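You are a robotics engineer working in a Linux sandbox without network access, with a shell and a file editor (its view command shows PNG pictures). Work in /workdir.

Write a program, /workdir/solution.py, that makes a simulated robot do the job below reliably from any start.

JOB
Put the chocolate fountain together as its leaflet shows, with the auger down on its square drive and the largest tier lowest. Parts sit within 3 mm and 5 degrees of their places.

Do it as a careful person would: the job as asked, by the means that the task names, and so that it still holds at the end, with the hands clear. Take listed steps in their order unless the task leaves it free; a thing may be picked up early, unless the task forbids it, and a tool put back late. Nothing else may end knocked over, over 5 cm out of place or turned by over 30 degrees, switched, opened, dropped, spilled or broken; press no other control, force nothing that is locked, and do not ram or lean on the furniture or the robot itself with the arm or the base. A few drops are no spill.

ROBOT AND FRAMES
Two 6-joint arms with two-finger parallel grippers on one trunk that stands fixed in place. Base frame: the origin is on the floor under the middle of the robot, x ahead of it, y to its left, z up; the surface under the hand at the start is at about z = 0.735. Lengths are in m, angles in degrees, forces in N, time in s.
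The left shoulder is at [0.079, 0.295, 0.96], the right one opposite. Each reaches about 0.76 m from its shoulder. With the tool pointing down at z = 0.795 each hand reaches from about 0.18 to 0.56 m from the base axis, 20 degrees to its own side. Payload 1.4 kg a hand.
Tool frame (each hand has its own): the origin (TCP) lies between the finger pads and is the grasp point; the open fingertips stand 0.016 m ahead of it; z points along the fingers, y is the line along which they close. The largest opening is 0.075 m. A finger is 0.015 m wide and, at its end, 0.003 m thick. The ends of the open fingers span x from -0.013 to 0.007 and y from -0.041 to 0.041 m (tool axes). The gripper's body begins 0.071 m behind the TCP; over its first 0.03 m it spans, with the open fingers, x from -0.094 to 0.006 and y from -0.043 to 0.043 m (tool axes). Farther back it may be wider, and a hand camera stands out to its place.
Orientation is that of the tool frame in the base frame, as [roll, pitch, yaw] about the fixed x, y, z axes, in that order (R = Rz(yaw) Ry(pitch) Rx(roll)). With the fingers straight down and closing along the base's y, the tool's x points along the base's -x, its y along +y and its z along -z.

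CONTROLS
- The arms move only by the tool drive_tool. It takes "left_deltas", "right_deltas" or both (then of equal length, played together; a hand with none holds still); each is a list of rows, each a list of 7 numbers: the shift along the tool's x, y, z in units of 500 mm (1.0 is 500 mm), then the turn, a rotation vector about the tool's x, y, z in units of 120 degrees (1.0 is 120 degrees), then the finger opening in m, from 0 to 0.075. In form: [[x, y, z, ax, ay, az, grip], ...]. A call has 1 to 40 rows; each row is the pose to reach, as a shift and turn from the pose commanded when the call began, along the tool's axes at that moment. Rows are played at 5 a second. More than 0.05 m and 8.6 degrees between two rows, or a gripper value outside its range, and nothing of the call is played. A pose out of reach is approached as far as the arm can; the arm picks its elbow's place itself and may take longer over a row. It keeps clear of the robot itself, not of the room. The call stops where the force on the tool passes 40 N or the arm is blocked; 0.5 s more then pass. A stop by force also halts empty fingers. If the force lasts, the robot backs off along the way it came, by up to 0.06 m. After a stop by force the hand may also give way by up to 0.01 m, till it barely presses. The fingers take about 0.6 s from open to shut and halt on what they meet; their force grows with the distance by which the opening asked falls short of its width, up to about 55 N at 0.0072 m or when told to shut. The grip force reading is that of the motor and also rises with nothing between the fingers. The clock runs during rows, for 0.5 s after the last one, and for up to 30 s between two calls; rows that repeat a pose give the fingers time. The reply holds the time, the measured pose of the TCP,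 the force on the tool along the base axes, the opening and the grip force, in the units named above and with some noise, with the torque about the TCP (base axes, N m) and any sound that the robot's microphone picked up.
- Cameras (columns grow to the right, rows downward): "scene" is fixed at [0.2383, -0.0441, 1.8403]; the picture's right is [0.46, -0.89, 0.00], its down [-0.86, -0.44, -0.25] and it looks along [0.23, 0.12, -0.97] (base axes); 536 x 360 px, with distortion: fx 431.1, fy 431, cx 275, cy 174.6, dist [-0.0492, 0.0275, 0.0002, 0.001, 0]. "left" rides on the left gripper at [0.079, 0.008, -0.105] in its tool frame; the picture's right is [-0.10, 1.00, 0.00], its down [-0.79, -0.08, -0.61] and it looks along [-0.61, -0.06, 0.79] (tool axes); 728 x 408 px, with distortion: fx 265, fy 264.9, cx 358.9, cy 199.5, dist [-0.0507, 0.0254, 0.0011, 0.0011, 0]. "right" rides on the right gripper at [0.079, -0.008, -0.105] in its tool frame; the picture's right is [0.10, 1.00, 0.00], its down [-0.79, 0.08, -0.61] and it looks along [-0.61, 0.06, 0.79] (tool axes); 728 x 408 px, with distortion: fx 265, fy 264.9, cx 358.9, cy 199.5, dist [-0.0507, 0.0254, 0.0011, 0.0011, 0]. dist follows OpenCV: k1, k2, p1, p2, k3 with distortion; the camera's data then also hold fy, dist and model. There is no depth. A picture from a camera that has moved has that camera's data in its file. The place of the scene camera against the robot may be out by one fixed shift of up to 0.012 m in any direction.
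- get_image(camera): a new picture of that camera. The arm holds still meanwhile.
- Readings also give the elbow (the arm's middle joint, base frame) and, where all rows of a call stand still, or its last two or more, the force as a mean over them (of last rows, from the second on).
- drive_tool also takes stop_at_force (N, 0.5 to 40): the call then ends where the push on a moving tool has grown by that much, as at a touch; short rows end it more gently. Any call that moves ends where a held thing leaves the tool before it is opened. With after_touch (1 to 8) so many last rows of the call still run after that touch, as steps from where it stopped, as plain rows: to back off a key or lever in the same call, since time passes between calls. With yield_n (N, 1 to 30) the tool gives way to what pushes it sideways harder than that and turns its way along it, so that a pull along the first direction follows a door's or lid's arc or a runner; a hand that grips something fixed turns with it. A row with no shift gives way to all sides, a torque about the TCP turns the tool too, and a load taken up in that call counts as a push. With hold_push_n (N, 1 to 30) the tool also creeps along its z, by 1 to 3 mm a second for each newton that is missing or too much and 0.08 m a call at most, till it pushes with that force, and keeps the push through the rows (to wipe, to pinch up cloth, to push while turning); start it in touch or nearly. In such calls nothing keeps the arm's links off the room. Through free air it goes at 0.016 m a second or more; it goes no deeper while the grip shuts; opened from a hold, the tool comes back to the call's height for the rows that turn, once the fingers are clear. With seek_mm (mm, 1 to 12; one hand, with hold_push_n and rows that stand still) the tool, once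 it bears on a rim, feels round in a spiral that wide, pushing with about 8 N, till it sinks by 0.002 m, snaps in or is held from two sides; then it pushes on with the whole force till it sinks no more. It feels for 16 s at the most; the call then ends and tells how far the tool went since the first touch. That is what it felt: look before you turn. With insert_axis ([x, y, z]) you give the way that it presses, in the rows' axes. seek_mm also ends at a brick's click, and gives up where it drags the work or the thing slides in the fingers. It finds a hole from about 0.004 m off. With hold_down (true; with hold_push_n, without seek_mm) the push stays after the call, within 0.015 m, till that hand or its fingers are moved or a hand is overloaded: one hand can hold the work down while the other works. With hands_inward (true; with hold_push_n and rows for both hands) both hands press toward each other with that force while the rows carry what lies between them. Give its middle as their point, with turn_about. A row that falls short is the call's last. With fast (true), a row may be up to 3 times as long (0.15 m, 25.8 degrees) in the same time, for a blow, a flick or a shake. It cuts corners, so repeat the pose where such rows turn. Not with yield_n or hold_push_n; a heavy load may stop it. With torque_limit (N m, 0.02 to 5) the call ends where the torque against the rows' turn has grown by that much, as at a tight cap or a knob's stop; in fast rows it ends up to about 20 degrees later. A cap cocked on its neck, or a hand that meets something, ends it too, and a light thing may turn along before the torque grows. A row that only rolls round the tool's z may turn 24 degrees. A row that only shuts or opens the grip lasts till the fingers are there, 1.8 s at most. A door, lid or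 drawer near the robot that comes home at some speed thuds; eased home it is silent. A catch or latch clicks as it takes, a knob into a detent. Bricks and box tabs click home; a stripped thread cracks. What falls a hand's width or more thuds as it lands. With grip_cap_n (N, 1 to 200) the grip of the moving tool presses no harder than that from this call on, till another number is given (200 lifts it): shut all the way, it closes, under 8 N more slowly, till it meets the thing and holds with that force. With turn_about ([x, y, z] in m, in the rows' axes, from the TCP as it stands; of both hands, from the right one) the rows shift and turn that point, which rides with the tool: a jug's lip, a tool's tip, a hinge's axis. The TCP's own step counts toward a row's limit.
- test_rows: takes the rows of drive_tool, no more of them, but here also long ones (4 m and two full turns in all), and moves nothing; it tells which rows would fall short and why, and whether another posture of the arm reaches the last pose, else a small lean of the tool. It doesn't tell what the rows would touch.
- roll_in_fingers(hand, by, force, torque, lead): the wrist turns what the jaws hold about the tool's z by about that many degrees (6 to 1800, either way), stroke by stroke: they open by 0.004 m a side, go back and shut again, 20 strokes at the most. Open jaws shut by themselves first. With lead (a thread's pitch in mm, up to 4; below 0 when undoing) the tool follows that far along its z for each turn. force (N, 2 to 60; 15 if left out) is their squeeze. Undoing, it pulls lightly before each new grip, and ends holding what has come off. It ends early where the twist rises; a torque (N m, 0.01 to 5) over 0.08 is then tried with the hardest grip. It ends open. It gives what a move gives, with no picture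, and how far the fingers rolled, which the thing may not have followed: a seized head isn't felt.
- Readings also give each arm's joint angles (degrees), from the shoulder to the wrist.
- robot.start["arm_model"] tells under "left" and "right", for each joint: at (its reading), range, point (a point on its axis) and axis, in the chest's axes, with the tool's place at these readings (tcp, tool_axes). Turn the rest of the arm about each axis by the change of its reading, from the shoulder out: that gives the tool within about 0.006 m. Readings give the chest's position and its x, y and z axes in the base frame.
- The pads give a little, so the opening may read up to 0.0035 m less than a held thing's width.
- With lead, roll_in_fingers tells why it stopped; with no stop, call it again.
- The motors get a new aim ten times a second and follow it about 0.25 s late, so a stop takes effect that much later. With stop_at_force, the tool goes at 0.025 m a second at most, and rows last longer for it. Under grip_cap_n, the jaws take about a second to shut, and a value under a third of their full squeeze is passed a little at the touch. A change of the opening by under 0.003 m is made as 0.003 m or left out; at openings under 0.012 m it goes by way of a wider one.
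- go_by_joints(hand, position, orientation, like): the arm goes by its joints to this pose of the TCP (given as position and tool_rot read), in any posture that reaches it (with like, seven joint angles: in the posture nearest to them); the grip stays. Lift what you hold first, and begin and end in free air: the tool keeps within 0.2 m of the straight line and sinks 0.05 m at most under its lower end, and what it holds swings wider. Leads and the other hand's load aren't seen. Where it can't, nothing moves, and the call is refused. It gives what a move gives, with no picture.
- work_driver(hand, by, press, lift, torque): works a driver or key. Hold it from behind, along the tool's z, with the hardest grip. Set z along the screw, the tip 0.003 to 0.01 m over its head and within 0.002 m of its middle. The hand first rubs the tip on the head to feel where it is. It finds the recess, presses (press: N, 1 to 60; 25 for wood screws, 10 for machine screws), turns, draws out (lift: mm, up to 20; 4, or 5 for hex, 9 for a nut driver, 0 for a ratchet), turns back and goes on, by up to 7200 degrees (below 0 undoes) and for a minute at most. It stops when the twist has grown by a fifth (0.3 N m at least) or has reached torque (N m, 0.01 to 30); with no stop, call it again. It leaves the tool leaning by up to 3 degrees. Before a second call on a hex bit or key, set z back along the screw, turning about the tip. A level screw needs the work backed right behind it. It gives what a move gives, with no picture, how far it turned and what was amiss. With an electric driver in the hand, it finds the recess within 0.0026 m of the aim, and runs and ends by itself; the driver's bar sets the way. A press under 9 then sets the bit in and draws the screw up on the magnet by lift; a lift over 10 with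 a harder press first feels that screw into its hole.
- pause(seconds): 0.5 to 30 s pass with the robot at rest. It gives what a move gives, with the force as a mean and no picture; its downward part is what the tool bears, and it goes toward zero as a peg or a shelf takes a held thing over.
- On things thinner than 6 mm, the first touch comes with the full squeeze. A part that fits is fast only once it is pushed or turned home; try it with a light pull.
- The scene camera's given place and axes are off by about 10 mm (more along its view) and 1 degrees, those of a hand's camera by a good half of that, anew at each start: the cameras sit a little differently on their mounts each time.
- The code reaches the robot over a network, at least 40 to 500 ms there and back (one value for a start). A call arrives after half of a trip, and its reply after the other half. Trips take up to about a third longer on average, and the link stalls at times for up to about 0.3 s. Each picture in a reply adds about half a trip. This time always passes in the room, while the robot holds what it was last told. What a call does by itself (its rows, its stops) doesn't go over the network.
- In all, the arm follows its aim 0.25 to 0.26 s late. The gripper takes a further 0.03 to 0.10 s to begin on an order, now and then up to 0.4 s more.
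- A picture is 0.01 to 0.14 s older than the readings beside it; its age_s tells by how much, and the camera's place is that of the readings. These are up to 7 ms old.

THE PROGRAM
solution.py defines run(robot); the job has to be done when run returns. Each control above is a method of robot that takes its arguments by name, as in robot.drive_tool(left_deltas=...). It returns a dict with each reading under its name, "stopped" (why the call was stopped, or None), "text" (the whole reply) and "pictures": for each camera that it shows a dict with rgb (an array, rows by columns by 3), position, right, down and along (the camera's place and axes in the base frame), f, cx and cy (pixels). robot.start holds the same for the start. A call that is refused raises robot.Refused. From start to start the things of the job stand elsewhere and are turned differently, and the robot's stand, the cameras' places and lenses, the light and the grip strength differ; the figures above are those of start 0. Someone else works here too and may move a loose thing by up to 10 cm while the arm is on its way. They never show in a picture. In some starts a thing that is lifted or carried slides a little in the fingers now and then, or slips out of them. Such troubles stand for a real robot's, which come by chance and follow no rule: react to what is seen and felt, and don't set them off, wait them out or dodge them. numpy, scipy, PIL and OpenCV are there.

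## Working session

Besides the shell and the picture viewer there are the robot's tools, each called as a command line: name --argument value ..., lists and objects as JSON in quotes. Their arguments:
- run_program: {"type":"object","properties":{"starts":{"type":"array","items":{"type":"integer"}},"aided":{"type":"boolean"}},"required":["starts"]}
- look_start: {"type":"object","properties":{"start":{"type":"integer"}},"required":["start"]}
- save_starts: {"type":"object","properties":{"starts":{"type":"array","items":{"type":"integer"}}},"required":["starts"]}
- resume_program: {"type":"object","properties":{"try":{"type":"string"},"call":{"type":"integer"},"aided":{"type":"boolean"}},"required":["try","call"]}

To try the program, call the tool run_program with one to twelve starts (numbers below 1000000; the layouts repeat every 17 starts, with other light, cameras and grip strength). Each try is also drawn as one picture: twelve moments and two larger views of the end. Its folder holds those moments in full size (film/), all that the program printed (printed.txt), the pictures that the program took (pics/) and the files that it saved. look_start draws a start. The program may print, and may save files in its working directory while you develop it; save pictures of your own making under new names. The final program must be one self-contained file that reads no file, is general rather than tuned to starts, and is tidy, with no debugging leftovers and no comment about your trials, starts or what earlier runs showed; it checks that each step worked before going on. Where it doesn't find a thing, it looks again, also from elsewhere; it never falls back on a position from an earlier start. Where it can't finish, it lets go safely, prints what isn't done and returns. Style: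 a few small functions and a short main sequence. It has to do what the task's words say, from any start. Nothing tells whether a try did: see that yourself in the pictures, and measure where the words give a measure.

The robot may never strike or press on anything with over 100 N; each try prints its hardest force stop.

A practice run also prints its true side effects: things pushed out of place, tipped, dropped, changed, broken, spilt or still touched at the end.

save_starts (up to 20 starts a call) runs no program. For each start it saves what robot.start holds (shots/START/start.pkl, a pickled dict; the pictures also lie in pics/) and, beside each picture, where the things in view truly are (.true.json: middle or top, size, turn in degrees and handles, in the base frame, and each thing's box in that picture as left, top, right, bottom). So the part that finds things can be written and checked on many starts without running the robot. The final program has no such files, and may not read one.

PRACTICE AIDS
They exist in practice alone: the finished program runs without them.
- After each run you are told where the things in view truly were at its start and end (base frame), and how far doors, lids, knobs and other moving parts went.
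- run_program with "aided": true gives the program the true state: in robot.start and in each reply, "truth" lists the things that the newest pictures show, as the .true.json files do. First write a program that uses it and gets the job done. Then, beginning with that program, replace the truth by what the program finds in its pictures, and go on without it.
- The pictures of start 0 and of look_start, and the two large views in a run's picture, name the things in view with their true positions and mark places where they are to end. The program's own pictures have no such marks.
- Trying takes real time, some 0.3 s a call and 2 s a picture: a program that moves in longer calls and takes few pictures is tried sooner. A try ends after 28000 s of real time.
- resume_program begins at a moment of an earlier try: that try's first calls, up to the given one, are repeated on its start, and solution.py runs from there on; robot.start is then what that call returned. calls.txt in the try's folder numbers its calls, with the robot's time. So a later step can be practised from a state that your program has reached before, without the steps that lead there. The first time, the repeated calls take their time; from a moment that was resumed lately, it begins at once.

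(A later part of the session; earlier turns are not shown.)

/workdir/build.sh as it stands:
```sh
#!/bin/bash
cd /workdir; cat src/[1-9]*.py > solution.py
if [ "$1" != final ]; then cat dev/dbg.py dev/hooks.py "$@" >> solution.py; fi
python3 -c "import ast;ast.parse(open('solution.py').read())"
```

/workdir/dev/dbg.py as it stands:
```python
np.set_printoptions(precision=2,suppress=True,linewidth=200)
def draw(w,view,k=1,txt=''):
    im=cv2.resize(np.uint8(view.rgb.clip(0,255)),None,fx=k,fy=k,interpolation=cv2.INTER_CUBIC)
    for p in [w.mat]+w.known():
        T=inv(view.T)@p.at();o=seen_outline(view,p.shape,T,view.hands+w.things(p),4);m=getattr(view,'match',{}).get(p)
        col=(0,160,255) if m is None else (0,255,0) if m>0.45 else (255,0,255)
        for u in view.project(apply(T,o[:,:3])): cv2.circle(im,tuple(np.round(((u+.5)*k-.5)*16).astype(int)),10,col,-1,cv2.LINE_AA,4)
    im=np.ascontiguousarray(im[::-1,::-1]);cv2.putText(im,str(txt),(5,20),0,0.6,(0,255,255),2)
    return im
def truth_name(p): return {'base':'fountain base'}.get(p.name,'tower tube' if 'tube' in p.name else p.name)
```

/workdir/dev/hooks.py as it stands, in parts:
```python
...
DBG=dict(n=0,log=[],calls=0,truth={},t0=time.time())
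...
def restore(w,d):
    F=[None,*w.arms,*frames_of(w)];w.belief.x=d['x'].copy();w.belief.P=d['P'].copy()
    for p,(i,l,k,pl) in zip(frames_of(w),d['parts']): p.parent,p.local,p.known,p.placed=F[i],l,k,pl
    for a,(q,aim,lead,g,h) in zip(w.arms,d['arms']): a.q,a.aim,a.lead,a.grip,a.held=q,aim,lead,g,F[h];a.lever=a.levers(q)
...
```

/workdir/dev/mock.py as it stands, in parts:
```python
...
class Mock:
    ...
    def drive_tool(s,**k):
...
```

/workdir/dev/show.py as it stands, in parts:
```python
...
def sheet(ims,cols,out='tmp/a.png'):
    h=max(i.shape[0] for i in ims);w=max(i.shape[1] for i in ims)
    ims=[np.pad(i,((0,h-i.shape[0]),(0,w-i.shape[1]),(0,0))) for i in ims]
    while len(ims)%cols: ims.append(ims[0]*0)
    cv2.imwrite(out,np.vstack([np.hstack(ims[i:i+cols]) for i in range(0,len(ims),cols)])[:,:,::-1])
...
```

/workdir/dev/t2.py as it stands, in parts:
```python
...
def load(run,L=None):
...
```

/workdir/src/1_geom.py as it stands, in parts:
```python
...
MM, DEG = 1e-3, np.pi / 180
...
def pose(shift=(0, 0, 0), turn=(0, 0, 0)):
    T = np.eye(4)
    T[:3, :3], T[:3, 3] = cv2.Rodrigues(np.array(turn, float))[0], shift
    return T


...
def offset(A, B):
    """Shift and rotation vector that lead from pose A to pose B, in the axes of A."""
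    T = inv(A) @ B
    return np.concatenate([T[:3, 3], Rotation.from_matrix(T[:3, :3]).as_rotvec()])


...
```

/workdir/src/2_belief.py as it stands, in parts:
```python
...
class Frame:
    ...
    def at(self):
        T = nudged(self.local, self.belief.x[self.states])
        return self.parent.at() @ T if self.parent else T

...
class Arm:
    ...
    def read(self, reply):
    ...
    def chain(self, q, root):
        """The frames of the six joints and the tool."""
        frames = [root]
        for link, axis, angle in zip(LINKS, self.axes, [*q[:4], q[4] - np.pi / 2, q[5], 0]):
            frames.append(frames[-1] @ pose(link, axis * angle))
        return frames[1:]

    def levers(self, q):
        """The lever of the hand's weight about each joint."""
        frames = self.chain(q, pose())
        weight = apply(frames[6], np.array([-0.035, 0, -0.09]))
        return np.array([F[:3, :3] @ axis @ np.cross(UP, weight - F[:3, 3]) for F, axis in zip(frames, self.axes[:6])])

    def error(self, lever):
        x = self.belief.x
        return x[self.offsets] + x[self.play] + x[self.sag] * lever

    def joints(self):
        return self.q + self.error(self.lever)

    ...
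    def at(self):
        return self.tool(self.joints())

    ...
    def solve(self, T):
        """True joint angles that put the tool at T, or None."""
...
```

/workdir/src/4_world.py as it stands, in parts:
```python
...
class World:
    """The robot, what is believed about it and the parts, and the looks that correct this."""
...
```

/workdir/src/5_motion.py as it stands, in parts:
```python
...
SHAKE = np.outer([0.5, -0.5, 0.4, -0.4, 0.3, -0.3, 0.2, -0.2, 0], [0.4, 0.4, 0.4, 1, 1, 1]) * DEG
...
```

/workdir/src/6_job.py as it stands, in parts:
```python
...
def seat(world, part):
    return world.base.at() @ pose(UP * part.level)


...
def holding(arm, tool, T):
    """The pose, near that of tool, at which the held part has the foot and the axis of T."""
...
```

```bash
cd /workdir; sed -n 22,95p runs/009_start11/printed.txt | cut -c1-190 | sed 's/  */ /g'; ls runs/009_start11 | head -30 | tr '\n' ' '
```

```text
 drive r t38 [ 272. -219. 1010.] err [2.3 0.8 0.3] lag [-0. -0.4 0.5 0.1 -0.1 -0.3] F [1. 0.1 0.9] g75.0/0 
[]
 drive r t61 [ 299. -438. 1060.] err [-1. 2.1 -0.4] lag [-0.4 0.1 -0.1 -0.3 -0.4 -0.5] F [ 0.1 0.4 -0.2] g75.0/0 
 drive l t64 [417. 417. 832.] err [0.4 0.6 4.9] lag [ 0.1 0.7 0.4 -0.9 0.2 0.3] F [-0.2 0.4 0.8] g68.1/0 
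 look 10 l c25 mat:93 basi:75 d [-3.8 -1. -0. ]
 drive l t68 [417. 416. 780.] err [ 0.1 -0.3 0.5] lag [-0. 0.1 -0.1 -0. 0.1 0. ] F [ 0.3 -0.3 -1.1] g68.1/0 
 look 11 l c27 basi:73 d [-0.8 -0.9 -1. ]
 drive l t71 [416. 416. 767.] err [-0.7 -0.5 -0.7] lag [-0. 0. -0.2 0.1 0.1 0.1] F [ 0.4 0.4 -0.3] g68.1/0 
 drive l t73 [416. 416. 768.] err lag [ 0.1 0.1 -0.2 0.1 0.1 0.1] F [-0.3 -0.4 0.2] g39.3/53 
 TRUTH basin (0.415, 0.415, 0.762) 10 0 [0.73, 0.793]
 look 12 l c30 mat:80 basi:61 d [-0.1 -0. -0.1] basin@[-20.6 389.6 -51.2] t[-0.2 9.8] dh[-0.3 0.5 0.8 -0.1 0.2]
 drive l t75 [409. 414. 820.] err [-7. -2.8 -7.9] lag [-0. -0.8 -0.6 -0.7 0. 0.1] F [-0.3 0.2 -2.8] g39.3/53 
 TRUTH basin (0.407, 0.412, 0.813) 11 0 [0.78, 0.846]
 look 13 l c32 mat:95 basi:63 d [-0.8 -1.2 -0.6] basin@[-29.2 385.3 0. ] t[ 1.8 10.5] dh[0. 0. 0. 0. 0.]
watch -0.9836955035184036
 drive r t80 [ 435. -128. 929.] err [-0.3 -2.8 4.2] lag [ 0.3 0.6 0.1 -0.5 -0.2 -0.1] F [ 0.2 -0. 0.3] g75.0/0 
 drive l t88 [433. 30. 860.] err [-3.5 3.4 -2.4] lag [ 0.1 0. -0.4 -1.1 0.6 -0. ] F [-0.8 -0.4 -1.4] g39.3/53 basin@[-3.9 3.6 41.4] t[ 1.2 -0.4] 
 TRUTH basin (0.431, 0.027, 0.853) 2 0 [0.834, 0.872]
 look 14 l c35 mat:79 base:64 basi:53 auge:60 medi:71 crow:36 d [-1.2 -0.5 -0.8] basin@[-5.3 3.1 40.7] t[ 1.5 -0.4] dh[ 0. -0. -0. -0. -0.]
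 look 15 r c36 mat:88 base:76 basi:68 auge:62 uppe:81 smal:89 d [-0.3 -0.4 -0. ] basin@[-5.1 3.1 40.6] t[ 1.5 -0.4] dh[ 0. 0. -0. 0. 0.]
 drive l t92 [431. 31. 845.] err [-5.3 4. -7.4] lag [ 0.1 -0.5 -0.5 -0.8 0.4 0.1] F [ 0. 0.8 -1.5] g39.3/53 basin@[-5.8 4.4 26.4] t[ 1.6 -1. ] 
 TRUTH basin (0.43, 0.028, 0.839) 2 0 [0.82, 0.858]
 drive l t94 [433. 29. 847.] err [-3.1 2.6 -6.1] lag [ 0.1 -0.7 -0.6 -0.7 0.5 0.1] F [-0.3 -0.1 -2.2] g39.3/53 basin@[-3.5 2.8 27.8] t[ 1.1 -0.6] 
 TRUTH basin (0.432, 0.027, 0.84) 1 0 [0.822, 0.858]
 drive l t97 [435. 26. 851.] err [-0.7 -0.5 -1.3] lag [-0.1 -0.8 0. -1.2 0.3 -0.1] F [ 0.3 -0.2 -2.6] g39.3/53 basin@[-0.8 -0.4 32.7] t[ 0.5 -0.3] 
 TRUTH basin (0.435, 0.024, 0.845) 1 0 [0.828, 0.862]
 drive l t100 [435. 27. 850.] err [-1.2 0.9 -2.9] lag [-0. -0.8 -0.5 -0.7 0.4 0.1] F [ 0.6 -1.7 -1.6] g39.3/53 basin@[-1.3 1. 31.1] t[ 0.3 -0.3] 
 TRUTH basin (0.433, 0.025, 0.842) 1 0 [0.825, 0.859]
 drive l t103 [435. 27. 851.] err [-1.2 0.5 -1.4] lag [-0.1 -0.8 -0.5 -0.9 0.2 0.1] F [-0.4 0.8 -2.5] g39.3/53 basin@[-1.3 0.7 32.6] t[ 0.2 -0.4] 
 TRUTH basin (0.434, 0.025, 0.844) 1 0 [0.827, 0.861]
 look 16 l c42 mat:78 base:60 basi:52 auge:59 medi:73 crow:29 d [-0.6 0.3 -1. ] basin@[-2. 1. 31.6] t[ 0.4 -0.5] dh[ 0. -0. -0. -0. -0.]
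 look 17 r c43 mat:79 base:74 basi:65 auge:58 uppe:80 smal:88 d [-0.1 0.1 0.1] basin@[-2. 0.9 31.5] t[ 0.4 -0.5] dh[ 0. -0. -0. 0. -0.]
 drive l t107 [436. 27. 840.] err [0.3 0.4 1.6] lag [ 0. -0.6 -0.4 -1. 0.4 0.2] F [-0.7 0.3 -2.1] g39.3/53 basin@[ 0.3 0.4 21.6] t[0. 0.1] 
 TRUTH basin (0.435, 0.023, 0.835) 0 0 [0.818, 0.851]
 drive l t110 [436. 26. 841.] err [ 0.1 -0.6 1.9] lag [-0.1 -0.4 -0.4 -1. 0.2 -0.1] F [-0.4 0.5 -1.4] g39.3/53 basin@[ 0.2 -0.6 22. ] t[-0.2 0.1] 
 drive l t112 [436. 27. 838.] err [-0.4 0.4 -0.6] lag [-0. -0.6 -0.4 -1.1 0.3 0. ] F [-0.7 -0.7 -1.4] g39.3/53 basin@[-0.5 0.4 19.4] t[ 0.2 -0.1] 
 TRUTH basin (0.434, 0.023, 0.832) 0 0 [0.816, 0.849]
 drive l t115 [437. 26. 839.] err [ 0.5 -0.4 0.5] lag [-0. -0.6 -0.2 -1.2 0.3 0.1] F [-1. 1.7 -2.4] g39.3/53 basin@[ 0.5 -0.4 20.5] t[ 0.1 -0. ] 
 TRUTH basin (0.435, 0.023, 0.833) 0 0 [0.817, 0.85]
 drive l t118 [436. 27. 838.] err [-0.3 0.2 -0.7] lag [-0. -0.7 -0.4 -1. 0.3 -0. ] F [ 0.3 0.6 -1. ] g39.3/53 basin@[-0.3 0.2 19.3] t[ 0.1 -0. ] 
 TRUTH basin (0.434, 0.024, 0.832) 0 0 [0.816, 0.848]
 look 18 l c49 mat:67 base:52 basi:51 auge:52 medi:72 crow:32 d [-0.7 -0.8 0.1] basin@[-1. -0.7 19.3] t[ 0.1 -0. ] dh[ 0. -0. -0. -0. -0.]
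 look 19 r c50 mat:84 base:73 basi:67 auge:73 uppe:82 smal:86 d [-0. 0. -0.] basin@[-1. -0.7 19.2] t[ 0.1 -0. ] dh[-0. -0. 0. 0. -0.]
 drive l t122 [436. 25. 834.] err [-0.6 -1.2 1.1] lag [-0.2 -0.4 -0.5 -0.9 0.1 -0.1] F [ 0.7 -0.2 -1.9] g39.3/53 basin@[-0.5 -1.2 15.1] t[-0.2 0.1] 
 TRUTH basin (0.435, 0.024, 0.828) 0 0 [0.811, 0.844]
 drive l t125 [437. 27. 833.] err [0.7 0.8 0.5] lag [-0. -0.5 -0.3 -1.2 0.2 -0. ] F [-0.6 -0.2 -1.9] g39.3/53 basin@[ 0.6 0.9 14.5] t[ 0.1 -0. ] 
 TRUTH basin (0.436, 0.024, 0.828) 0 0 [0.811, 0.844]
 drive l t128 [436. 26. 833.] err [-0.5 -0.2 0.4] lag [-0.1 -0.5 -0.2 -1.4 0.2 -0.1] F [-0.5 0.1 -1.7] g39.3/53 basin@[-0.6 -0.2 14.4] t[ 0.2 -0.1] 
 TRUTH basin (0.435, 0.024, 0.827) 0 0 [0.811, 0.843]
 look 20 l c54 mat:68 base:45 basi:53 auge:54 medi:74 crow:29 d [-0. -0.2 0. ] basin@[-0.6 -0.4 14.4] t[ 0.1 -0.1] dh[ 0. 0. -0. -0. -0.]
 look 21 r c55 mat:85 base:69 basi:69 auge:76 uppe:82 smal:87 d [-0. -0. 0.] basin@[-0.6 -0.4 14.3] t[ 0.1 -0.1] dh[-0. -0. -0. 0. 0.]
 drive l t130 [439. 25. 831.] err [ 3.3 -2.1 6.3] lag [-0.1 -0.1 0.4 -1.6 0.1 -0. ] F [ 0.1 0.3 -1.2] g39.3/54 basin@[ 3.5 -2.2 12.4] t[-0.6 0.4] 
 TRUTH basin (0.438, 0.022, 0.825) 1 0 [0.808, 0.842]
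 look 22 l c57 mat:77 base:48 basi:53 auge:56 medi:74 crow:29 d [-0.5 -0.9 0. ] basin@[ 3. -3.2 12.4] t[-0.6 0.5] dh[-0. 0. 0. -0. -0.]
 look 23 r c58 mat:89 base:64 basi:67 uppe:83 smal:88 d [ 0. -0.1 -0. ] basin@[ 2.9 -3.2 12.4] t[-0.6 0.5] dh[-0. -0. -0. 0. 0.]
 drive l t133 [441. 22. 831.] err [ 5.1 -4.7 12. ] lag [-0.2 0.5 0.6 -1.4 0.2 0.2] F [-1.6 0.8 3.4] g39.3/54 basin@[ 5.6 -5. 12.2] t[-1.3 0.9] 
 TRUTH basin (0.441, 0.02, 0.825) 2 0 [0.807, 0.844]
 look 24 l c60 mat:80 base:44 basi:49 auge:59 medi:72 crow:38 d [0.2 0.2 0.4] basin@[ 5.8 -4.8 12.6] t[-1.3 0.9] dh[ 0. -0. -0. -0. 0.]
 look 25 r c61 mat:89 base:63 basi:64 uppe:83 smal:87 d [-0. -0.1 -0. ] basin@[ 5.7 -4.8 12.5] t[-1.3 0.9] dh[-0. -0. -0. 0. 0.]
 drive l t135 [441. 22. 831.] err [ 4.8 -4.7 14.4] lag [-0.2 0.9 0.6 -1.6 0. 0.2] F [-1.8 0.9 4.7] g39.3/53 basin@[ 5.3 -5.1 12.6] t[-1.5 0.9] 
 TRUTH basin (0.44, 0.02, 0.826) 2 0 [0.807, 0.844]
 drive l t137 [441. 22. 831.] err lag [-0.2 0.9 0.6 -1.7 0. 0.3] F [-0.1 -0. 0.4] g68.1/0 
 TRUTH basin (0.441, 0.02, 0.823) 10 0 [0.791, 0.855]
 look 26 l c64 mat:81 base:43 basi:22 auge:57 medi:76 crow:34 d [ 0.5 -0.2 0.3]
 look 27 r c65 mat:82 base:54 basi:77 uppe:81 smal:86 d [ 0. 0. -0.]
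basin@[ 3.4 -4.6 10.6] t[ 7.2 -6.1]
 drive l t140 [446. 18. 884.] err [ 4.9 -3.7 2.7] lag [-0.1 -0.5 -0.2 0.4 0. -0.1] F [-0.1 0. -0.9] g68.1/0 
 drive r t146 [ 302. -438. 1057.] err [ 2.4 1.7 -3.2] lag [-0.7 -0.3 -0.5 0.5 -0.2 -0. ] F [-0.4 0.2 -1.1] g75.0/0 
 drive l t148 [471. 155. 985.] err [6.5 0.6 9.2] lag [ 0.2 0.2 -0.3 0.7 0.3 -0.2] F [-1.8 0.5 -1.7] g37.2/0 
 look 28 l c69 mat:92 basi:62 auge:56 d [-0.6 -1. -0.3]
 drive l t152 [470. 154. 935.] err [ 5.6 -0.2 7.6] lag [ 0.1 0. -0.2 0.1 0.3 0.1] F [-0.6 -0.5 -0.8] g37.2/0 
 drive l t155 [468. 154. 934.] err [ 3.5 -0.5 5.8] lag [-0.1 0.2 -0. 0.1 -0.1 -0. ] F [-0.2 0.5 0.2] g37.2/0 
 drive l t158 [467. 155. 931.] err [2.1 0.4 3.5] lag [ 0.1 0.2 0.2 -0.2 -0.1 0.2] F [-1. 0.8 0.5] g37.2/0 
 drive l t161 [466. 155. 929.] err [1. 0.1 1.4] lag [0.1 0.2 0. 0.1 0. 0.1] F [-0.1 -0.1 0.5] g37.2/0 
calls.txt film film.png o010.jpg o011.jpg o012.jpg o013.jpg o014.jpg o015.jpg o016.jpg o017.jpg o018.jpg o019.jpg o020.jpg o021.jpg o022.jpg o023.jpg o024.jpg o025.jpg o026.jpg o027.jpg o028.jpg o029.jpg o030.jpg o031.jpg o032.jpg o033.jpg o034.jpg o035.jpg o036.jpg 
```

```bash
cd /workdir; cat dev/e4.py | head -30; head -50 runs/007_start2/printed.txt | cut -c1-170; cat > dev/ov.py <<'E'
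import sys,cv2,numpy as np
sys.path.insert(0,'dev');from show import sheet
run=sys.argv[1];k=float(sys.argv[3]) if len(sys.argv)>3 else 0.667
ims=[cv2.imread(f'{run}/o{i:03d}.jpg') for i in eval(sys.argv[2])]
crop=eval(sys.argv[4]) if len(sys.argv)>4 else (0,0,1092,612)
ims=[cv2.resize(i[crop[1]:crop[3],crop[0]:crop[2],::-1],None,fx=k,fy=k,interpolation=cv2.INTER_AREA if k<1 else cv2.INTER_CUBIC) for i in ims if i is not None]
sheet(ims,max(1,min(len(ims),1500//ims[0].shape[1])))
E
python3 dev/ov.py runs/009_start11 "[20,21,31,35]"
```

```text
def play(A,Q):
    rows=[]
    for q in Q:
        p,R,_,_=fk(A.side,q);rows.append(list(A.R.T@(p-A.p)/0.5)+list(Rot.from_matrix(A.R.T@R).as_rotvec(degrees=True)/120)+[A.g])
    o=A.o=A.r.drive_tool(**{A.side+'_deltas':rows});A.p,A.R=p,R
    return o
def rq(A,o): return ik(A.side,o[A.side+'_position'],R_of(o[A.side+'_tool_rot']))
def run(robot):
    np.set_printoptions(precision=2)
    L=Arm(robot,'left');R=Arm(robot,'right');A=R
    L.go([0.35,0.4,1.0],tool(20,20))
    R.go([0.42,-0.2,0.92],tool(20,50));q0=ik('right',R.p,R.R)
    rng=np.random.default_rng(0);p0=R.p.copy();R0=R.R.copy();bias=np.zeros(6)
    for name,pat in(('plain',[0,0]),('d1',[1,1,-.7,-.7,.45,.45,-.25,-.25,0]),('d2',[.5,-.5,.4,-.4,.3,-.3,.2,-.2,0])):
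        E=[]
        for k in range(6):
            pt=p0+rng.normal(size=3)*0.006;qt=ik('right',pt,R0);bias=np.zeros(6);e=[]
            for it in range(5):
                o=play(A,[qt+bias+np.array([.4,.4,.4,1,1,1])*a for a in pat]);err=rq(A,o)-qt;bias-=err*(1 if name=='plain' else .7);e.append(np.linalg.norm(o['right_position']-pt)*1000)
                if k==0:print('   ',err,bias)
            E.append(e)
        print(name,np.mean(E,0),np.max(E,0))
    R.go([0.47,-0.12,0.85],tool(30,30),g=0);R.go([0.47,-0.12,0.775]);X=[];Y=[]
    for z in(0.76,0.75,0.74,0.73,0.72,0.71,0.73,0.75,0.77):
        o=R.go([0.47,-0.12,z]);q=rq(A,o);p,Rr,P,Ax=fk('right',q);tau=np.cross(Ax,p-P)@o['right_mean force']+Ax@o['right_wrist_torque'];print('  tau',tau,q-ik('right',R.p,R.R),tau/np.radians(q-ik('right',R.p,R.R)))
go left [0.35 0.4  1.  ] err [-1.3 -0.7  0.4] [0.1 0.3 0.1] None [-18.8, -1.3, 0.0, 101.1, 60.5, 90.6, 1.1] [-1.04, -0.33, -0.78] 0.075 0.1
go right [ 0.42 -0.2   0.92] err [0.7 1.8 3.4] [-0.1 -0.5 -0.4] None [14.5, -6.1, 0.0, 136.2, -0.5, 86.2, -3.5] [0.02, 0.35, 0.79] 0.075 0.0
    [ 0.46 -0.08  0.47 -0.44  0.7   0.42] [-0.46  0.08 -0.47  0.44 -0.7  -0.42]
    [ 0.25 -0.06 -0.07  0.2   0.42  0.09] [-0.7   0.14 -0.4   0.23 -1.12 -0.51]
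    [-0.33 -0.02 -0.12 -0.02 -0.57 -0.2 ] [-0.37  0.16 -0.27  0.25 -0.55 -0.31]
    [-0.21 -0.03 -0.16  0.02 -0.38 -0.12] [-0.15  0.19 -0.12  0.23 -0.17 -0.19]
    [-0.1   0.11 -0.17  0.48 -0.34 -0.1 ] [-0.06  0.08  0.05 -0.25  0.17 -0.09]
plain [1.79 1.13 1.25 1.07 1.12] [3.09 2.37 1.9  1.53 2.  ]
    [ 0.14  0.01  0.13 -0.14  0.03  0.02] [-0.1  -0.   -0.09  0.1  -0.02 -0.02]
    [ 0.09 -0.02  0.2   0.01  0.18  0.05] [-0.16  0.01 -0.23  0.09 -0.15 -0.05]
    [-0.14  0.03 -0.14 -0.09 -0.07 -0.2 ] [-0.07 -0.01 -0.13  0.15 -0.1   0.09]
    [-0.01  0.04  0.06  0.11 -0.12  0.05] [-0.06 -0.04 -0.17  0.08 -0.02  0.06]
    [ 0.11 -0.01 -0.03  0.03  0.21  0.01] [-0.14 -0.03 -0.15  0.05 -0.16  0.05]
d1 [1.15 0.96 1.28 1.01 0.92] [1.97 1.64 1.74 1.84 2.07]
    [ 0.07 -0.09  0.17 -0.21  0.3   0.18] [-0.05  0.06 -0.12  0.15 -0.21 -0.13]
    [ 0.11  0.03 -0.19  0.37 -0.11 -0.2 ] [-0.12  0.04  0.01 -0.11 -0.13  0.02]
    [-0.04 -0.04  0.07 -0.14 -0.03 -0.02] [-0.1   0.07 -0.04 -0.02 -0.11  0.03]
    [-0.07  0.06  0.08  0.06 -0.06  0.  ] [-0.05  0.02 -0.1  -0.06 -0.06  0.03]
    [-0.08 -0.   -0.04  0.15 -0.11 -0.19] [ 0.01  0.02 -0.07 -0.16  0.01  0.16]
d2 [0.88 0.95 0.8  0.94 0.61] [1.56 1.59 1.77 1.64 0.96]
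go right [ 0.47 -0.12  0.85] err [ 0.8 -1.1  1.9] [ 0.3 -0.2 -0.2] None [22.7, 27.1, 0.0, 103.3, 19.5, 86.3, -6.0] [-1.72, -1.34, -0.48] 0.0 38.8
go right [ 0.47 -0.12  0.78] err [1.4 0.1 3.6] [ 0.2 -0.2 -0.1] None [22.9, 36.1, 0.0, 108.5, 5.3, 86.4, -5.9] [0.41, 0.02, 0.31] 0.0 39.2
go right [ 0.47 -0.12  0.76] err [ 2.8  1.  11.7] [ 0.3 -0.5 -0.2] None [23.0, 37.2, 0.0, 108.7, 3.6, 86.4, -5.9] [-1.3, -0.25, 4.69] 0.0 39.4
  tau [ 0.12 -1.74 -0.72 -0.06 -0.05  0.02] [-0.03 -1.53 -0.5   1.42  0.02  0.18] [-220.55   65.26   82.43   -2.27 -138.7     6.89]
go right [ 0.47 -0.12  0.75] err [ 5.2  2.  21.1] [ 0.6 -1.1 -0.1] None [22.9, 37.5, 0.0, 108.8, 2.6, 86.4, -5.9] [-3.61, -1.25, 8.91] 0.0 39.4
  tau [ 0.12 -3.03 -0.8   0.21 -0.06  0.04] [-0.08 -2.85 -0.61  2.17 -0.13  0.1 ] [-84.74  60.87  75.17   5.56  28.81  23.75]
go right [ 0.47 -0.12  0.74] err [ 9.2  4.1 30.3] [ 1.1 -2.1 -0.2] None [23.0, 37.8, 0.0, 108.8, 1.2, 86.4, -5.9] [-5.75, -3.0, 15.09] 0.0 39.2
  tau [-0.21 -5.2  -1.41  0.27  0.02  0.01] [-0.04 -4.05 -0.69  2.34 -0.12  0.2 ] [297.43  73.59 116.58   6.65 -11.23   3.47]
go right [ 0.47 -0.12  0.73] err [14.2  6.2 39.9] [ 1.6 -3.3 -0.2] None [22.9, 38.3, 0.0, 108.8, -0.6, 86.4, -5.9] [-7.93, -3.85, 19.23] 0.0 39.7
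  tau [-0.17 -6.65 -1.68  0.33 -0.01  0.02] [-0.04 -5.26 -0.74  2.29 -0.11  0.21] [250.    72.39 130.31   8.26   7.66   6.81]
go right [ 0.47 -0.12  0.72] err [25.9 11.5 38.8] [ 2.6 -5.4 -0.2] None [23.0, 41.1, 0.0, 108.1, -5.1, 86.4, -5.8] [-6.43, -3.47, 17.92] 0.0 40.0
  tau [-0.28 -6.58 -2.02 -0.15  0.    0.01] [ 0.   -4.03 -1.51 -0.5  -0.08  0.32] [-336942.44      93.53      76.7       17.        -0.96       1.75]
go right [ 0.47 -0.12  0.71] err [25.6 11.1 47.8] [ 2.6 -5.4 -0.2] None [23.0, 41.3, 0.0, 108.1, -5.2, 86.4, -5.8] [-8.39, -4.34, 20.99] 0.0 39.5
  tau [-0.33 -7.52 -2.    0.01  0.01  0.05] [-0.03 -5.65 -1.23  0.85 -0.1   0.29] [540.59  76.23  92.76   0.78  -3.19  10.51]
go right [ 0.47 -0.12  0.73] err [25.9 11.2 29.9] [ 2.6 -5.4 -0.2] None [22.9, 41.0, 0.0, 108.0, -4.9, 86.4, -5.8] [-1.64, -0.41, 10.12] 0.0 39.2
  tau [ 0.16 -4.19 -2.1  -0.6  -0.11 -0.01] [-0.04 -2.55 -1.53 -1.96 -0.1   0.29] [-247.68   94.33   78.67   17.72   65.24   -1.1 ]
go right [ 0.47 -0.12  0.75] err [25.4 10.3 12.6] [ 2.4 -5.4 -0.3] None [22.9, 40.4, 0.0, 108.2, -4.4, 86.5, -5.9] [5.04, 1.67, -1.09] 0.0 39.8
  tau [-0.24 -0.57 -1.81 -1.07  0.09 -0.03] [-0.08  0.16 -1.27 -4.83 -0.01  0.25] [ 170.79 -203.06   81.98   12.68 -375.06   -7.01]
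go right [ 0.47 -0.12  0.77] err [10.9  3.3  3.1] [ 0.7 -2.1 -0.4] None [22.9, 37.7, 0.0, 108.1, 2.2, 86.8, -5.9] [1.92, 0.4, 0.08] 0.0 40.0
  tau [-0.21 -0.41 -0.8  -0.46  0.1  -0.01] [-0.07  0.42 -0.7  -1.96  0.29  0.17] [187.03 -56.35  65.19  13.39  19.64  -3.72]
```

View /workdir/tmp/a.png

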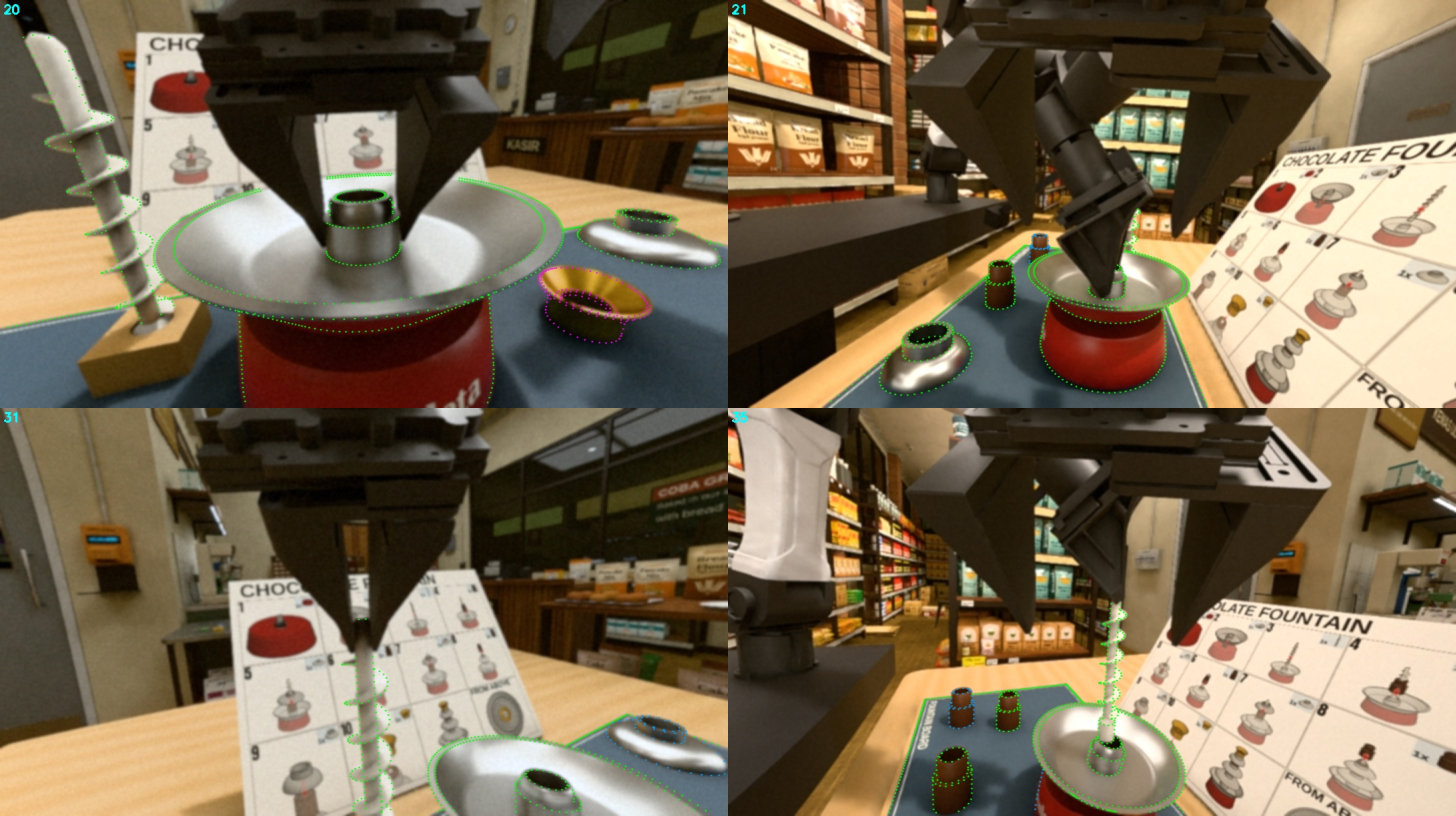

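```bash
cd /workdir; sed -n 53,57p runs/009_start11/calls.txt | cut -c1-120; cat > dev/mkresume.py <<'E'
import sys,pickle,base64,zlib
e=pickle.load(open('runs/%s/v%03d.pkl'%(sys.argv[1],int(sys.argv[2])),'rb'));d=e['state']
open('tmp/state.py','w').write('import base64,zlib\nSTATE=pickle.loads(zlib.decompress(base64.b64decode(%r)))\n'%base64.b64encode(zlib.compress(pickle.dumps(d)))+'''def resumed(robot):
    w=World(robot);restore(w,STATE);DBG['calls']=STATE['calls'];DBG['n']=%d;return w
'''%(int(sys.argv[2])+1))
print('call',d['calls'])
E
python3 dev/mkresume.py 009_start11 21
cat > dev/x2.py <<'E'
def raw(w,arm,Q):
    aims=[q-arm.error(arm.levers(q))+arm.lead for q in Q]
    start,*poses=[arm.chain(q,arm.root.local)[6] for q in [arm.aim,*aims]]
    rows=[[*offset(start,T)/np.repeat([0.5,120*DEG],3),arm.grip] for T in poses]
    w.read(w.robot.drive_tool(**{arm.side+"_deltas":np.array(rows).tolist()}));arm.aim=aims[-1];DBG['calls']+=1
def run(robot):
    w=resumed(robot);arm=w.arms[0];part=arm.held;put=arm.at();arm.lead=np.array([-.05,-.55,-.37,-1.1,.25,0])*DEG
    Q=lambda h,dx=0,dy=0:arm.solve(holding(arm,put,pose(np.array([dx,dy,h])*MM)@seat(w,part)))
    pos=lambda:(part.at()-seat(w,part))[:3,3]/MM
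    A=np.array([.4,.4,.4,1,1,1])*DEG
    for name,amp,n,step in(('plain1',0,4,1),('plain3',0,8,3),('dith.5',.5,8,3),('dith1',1,8,3),('dith1.6',1.6,8,3)):
        raw(w,arm,[Q(50)]*3+list(Q(50)+SHAKE));E=[];G=[];h=50
        for k in range(9):
            q0,q1=Q(h),Q(h-step);h-=step
            raw(w,arm,[q0+(q1-q0)*(i+1)/n+A*amp*(-1)**i*(1,1,1,1,1,.7,.4,0)[i] for i in range(n)]);E.append(pos()-(0,0,h));G.append((q1-arm.joints())/DEG)
        print(name,'dq',(q1-q0)/DEG);print(np.c_[E,G].T.round(1))
    for dx,dy in((0,0),(0,0),(1.5,0),(0,1.5),(-2.5,0),(0,-2.5)):
        raw(w,arm,[Q(x) for x in(12,15,18)]+list(Q(18,dx,dy)+SHAKE));h=18;print('try',dx,dy,end=' ')
        for k in range(4):
            q0,q1=Q(h,dx,dy),Q(h-3,dx,dy);h-=3
            raw(w,arm,[q0+(q1-q0)*(i+1)/8+A*.7*(-1)**i*(1,1,1,1,1,.7,.4,0)[i] for i in range(8)]);print(pos().round(1),end=' ')
        print()
E
./build.sh tmp/state.py dev/x2.py
```

```text
53 127.6 s drive_tool
54 127.6 s get_image
55 128.2 s get_image
56 130.2 s drive_tool
57 130.3 s get_image
call 55
```

resume_program --try "009_start11" --call 55

```text
start 11: the program ran to its end; ended at 303 s after 80 calls; force stops 0; side effects: cf basin is still touched; picture: runs/010_start11/film.png
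truly, at the start (base frame, m): fountain base middle [0.435, 0.025, 0.787], turned -90.0 degrees; tower tube middle [0.365, 0.244, 0.777], turned -118.0 degrees; basin middle [0.415, 0.415, 0.761], turned -5.0 degrees; tower tube middle [0.281, 0.098, 0.777], turned 112.0 degrees; auger middle [0.465, 0.15, 0.833], turned -90.0 degrees; medium tier middle [0.476, -0.279, 0.763], turned 103.0 degrees; large tier middle [0.328, -0.333, 0.763], turned 169.0 degrees; tower tube middle [0.289, 0.279, 0.777], turned 84.0 degrees; crown middle [0.411, -0.119, 0.759], turned 14.0 degrees; small tier middle [0.265, -0.033, 0.763], turned -164.0 degrees; fountain board middle [0.375, 0.025, 0.753], turned -90.0 degrees; fountain leaflet middle [0.673, 0.019, 0.868], turned -92.0 degrees
truly, at the end (base frame, m): fountain base middle [0.435, 0.025, 0.787], turned -90.0 degrees; tower tube middle [0.365, 0.244, 0.777], turned -118.0 degrees; basin middle [0.439, 0.019, 0.825], turned -34.0 degrees; tower tube middle [0.281, 0.098, 0.777], turned 112.0 degrees; auger middle [0.465, 0.15, 0.833], turned -90.0 degrees; medium tier middle [0.476, -0.279, 0.763], turned 103.0 degrees; large tier middle [0.328, -0.333, 0.763], turned 169.0 degrees; tower tube middle [0.289, 0.279, 0.777], turned 84.0 degrees; crown middle [0.411, -0.119, 0.759], turned 14.0 degrees; small tier middle [0.265, -0.033, 0.763], turned -164.0 degrees; fountain board middle [0.375, 0.025, 0.753], turned -90.0 degrees; fountain leaflet middle [0.673, 0.019, 0.868], turned -92.0 degrees
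1  0.4  0.3  0.4  0.3  0.2]
 [-0.1 -0.1 -0.2 -0.1 -0.1 -0.1 -0.1 -0.1 -0.1]
 [ 0.1  0.1  0.1  0.1  0.1  0.2  0.2  0.2  0.2]]
plain3 dq [ 0.    0.31  0.28 -0.59  0.    0.  ]
[[ 0.1  1.4  1.1  0.3  0.2  0.7 -0.2  0.3  0.3]
 [ 0.2 -0.9 -0.5  0.1  0.2 -0.2  0.7  0.3 -0.7]
 [ 2.5  4.4  4.2  3.4  3.   3.5  2.4  3.9  4.5]
 [ 0.1  0.1  0.1  0.1  0.1  0.1  0.1  0.1  0. ]
 [ 0.3  0.3  0.4  0.5  0.5  0.5  0.5  0.6  0.6]
 [ 0.2  0.5  0.3  0.  -0.1  0.  -0.2  0.   0.1]
 [-0.4 -0.4 -0.3 -0.2 -0.1 -0.1 -0.1 -0.3 -0.3]
 [ 0.2  0.2  0.2  0.2  0.2  0.2  0.2  0.2  0.2]
 [ 0.1  0.   0.1  0.   0.   0.   0.   0.   0. ]]
dith.5 dq [ 0.    0.31  0.28 -0.59  0.    0.  ]
[[-0.7  0.9  0.  -0.2  0.8  0.3  0.3  0.7  0.5]
 [ 1.4  1.   0.2  0.6 -0.2  0.2  0.8  0.   1.4]
 [ 0.3  2.1  0.9  1.1  2.1  1.6  3.   1.9  0.6]
 [ 0.   0.1  0.   0.1  0.1  0.2  0.2  0.1  0.2]
 [ 0.3  0.4  0.3  0.4  0.4  0.3  0.5  0.3  0.2]
 [-0.4 -0.3 -0.4 -0.5 -0.3 -0.1 -0.1 -0.1 -0.2]
 [ 0.1  0.3  0.4  0.4  0.4 -0.  -0.2  0.1  0.1]
 [-0.1 -0.1  0.   0.   0.   0.3  0.1  0.   0. ]
 [ 0.1 -0.1 -0.2  0.   0.   0.1 -0.1  0.   0.1]]
dith1 dq [ 0.    0.31  0.28 -0.59  0.    0.  ]
[[-0.5  0.2  0.2 -1.2 -0.1 -0.5  1.1  0.3  0.3]
 [ 0.7  2.5  0.3  0.2 -0.1  0.6  1.7  1.6  1.7]
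 [-0.7 -0.5  0.8 -0.2  2.2  1.1  0.6  0.5  1.1]
 [ 0.   0.3  0.1 -0.  -0.   0.1  0.3  0.2  0.2]
 [-0.   0.2  0.   0.2  0.3  0.3  0.1  0.2  0.2]
 [-0.1 -0.3  0.2 -0.4  0.  -0.2  0.  -0.2 -0. ]
 [-0.1  0.1 -0.3  0.2 -0.2 -0.1 -0.1  0.  -0.3]
 [ 0.   0.   0.   0.1 -0.1  0.1  0.1  0.   0. ]
 [-0.2  0.  -0.1  0.  -0.2 -0.1  0.1  0.1  0.2]]
dith1.6 dq [ 0.    0.31  0.28 -0.59  0.    0.  ]
[[ 0.9  0.6  0.4 -0.9  0.3  0.9 -0.1  0.2  2.3]
 [ 2.5  0.3 -0.6  0.5 -0.3  1.9  1.2  0.9 -0.1]
 [-0.1  0.5  1.8  0.1  1.8  0.4  0.2  0.6  0.3]
 [ 0.3  0.1 -0.  -0.  -0.   0.2  0.1  0.1  0.2]
 [-0.   0.2  0.1  0.1  0.3  0.2  0.2  0.1 -0.2]
 [ 0.  -0.2  0.2 -0.1 -0.2 -0.3 -0.3  0.   0.3]
 [-0.2  0.3 -0.2 -0.2  0.2  0.2  0.1 -0.2  0.1]
 [-0.1 -0.1 -0.1 -0.1 -0.1 -0.2 -0.1 -0.1  0. ]
 [ 0.2 -0.3 -0.2 -0.3 -0.1  0.  -0.  -0.1 -0. ]]
try 0 0 [ 0.4  0.3 15.3] [ 1.7 -0.5 14.7] [ 0.7  1.4 10.3] [0.3 1.8 6.1] 
try 0 0 [-0.5  0.5 15.5] [-0.2  0.5 13.7] [ 1.2 -0.5 10.7] [0.2 0.8 7.3] 
try 1.5 0 [ 1.8  1.5 15.6] [ 1.3 -1.4 12.4] [1.4 1.6 9.4] [1.7 1.2 7.5] 
try 0 1.5 [ 0.6  2.2 14.9] [ 0.5  1.7 12.5] [1.  2.4 9.9] [1.5 1.7 7.2] 
try -2.5 0 [-2.5  2.  14.2] [-1.   0.6 14. ] [ 0.3  0.8 10.7] [0.6 2.  8.2] 
try 0 -2.5 [ 0.9 -1.7 15.9] [ 1.  -1.7 12.7] [ 2.9 -3.5 13. ] [ 4.5 -4.8 13. ]
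```

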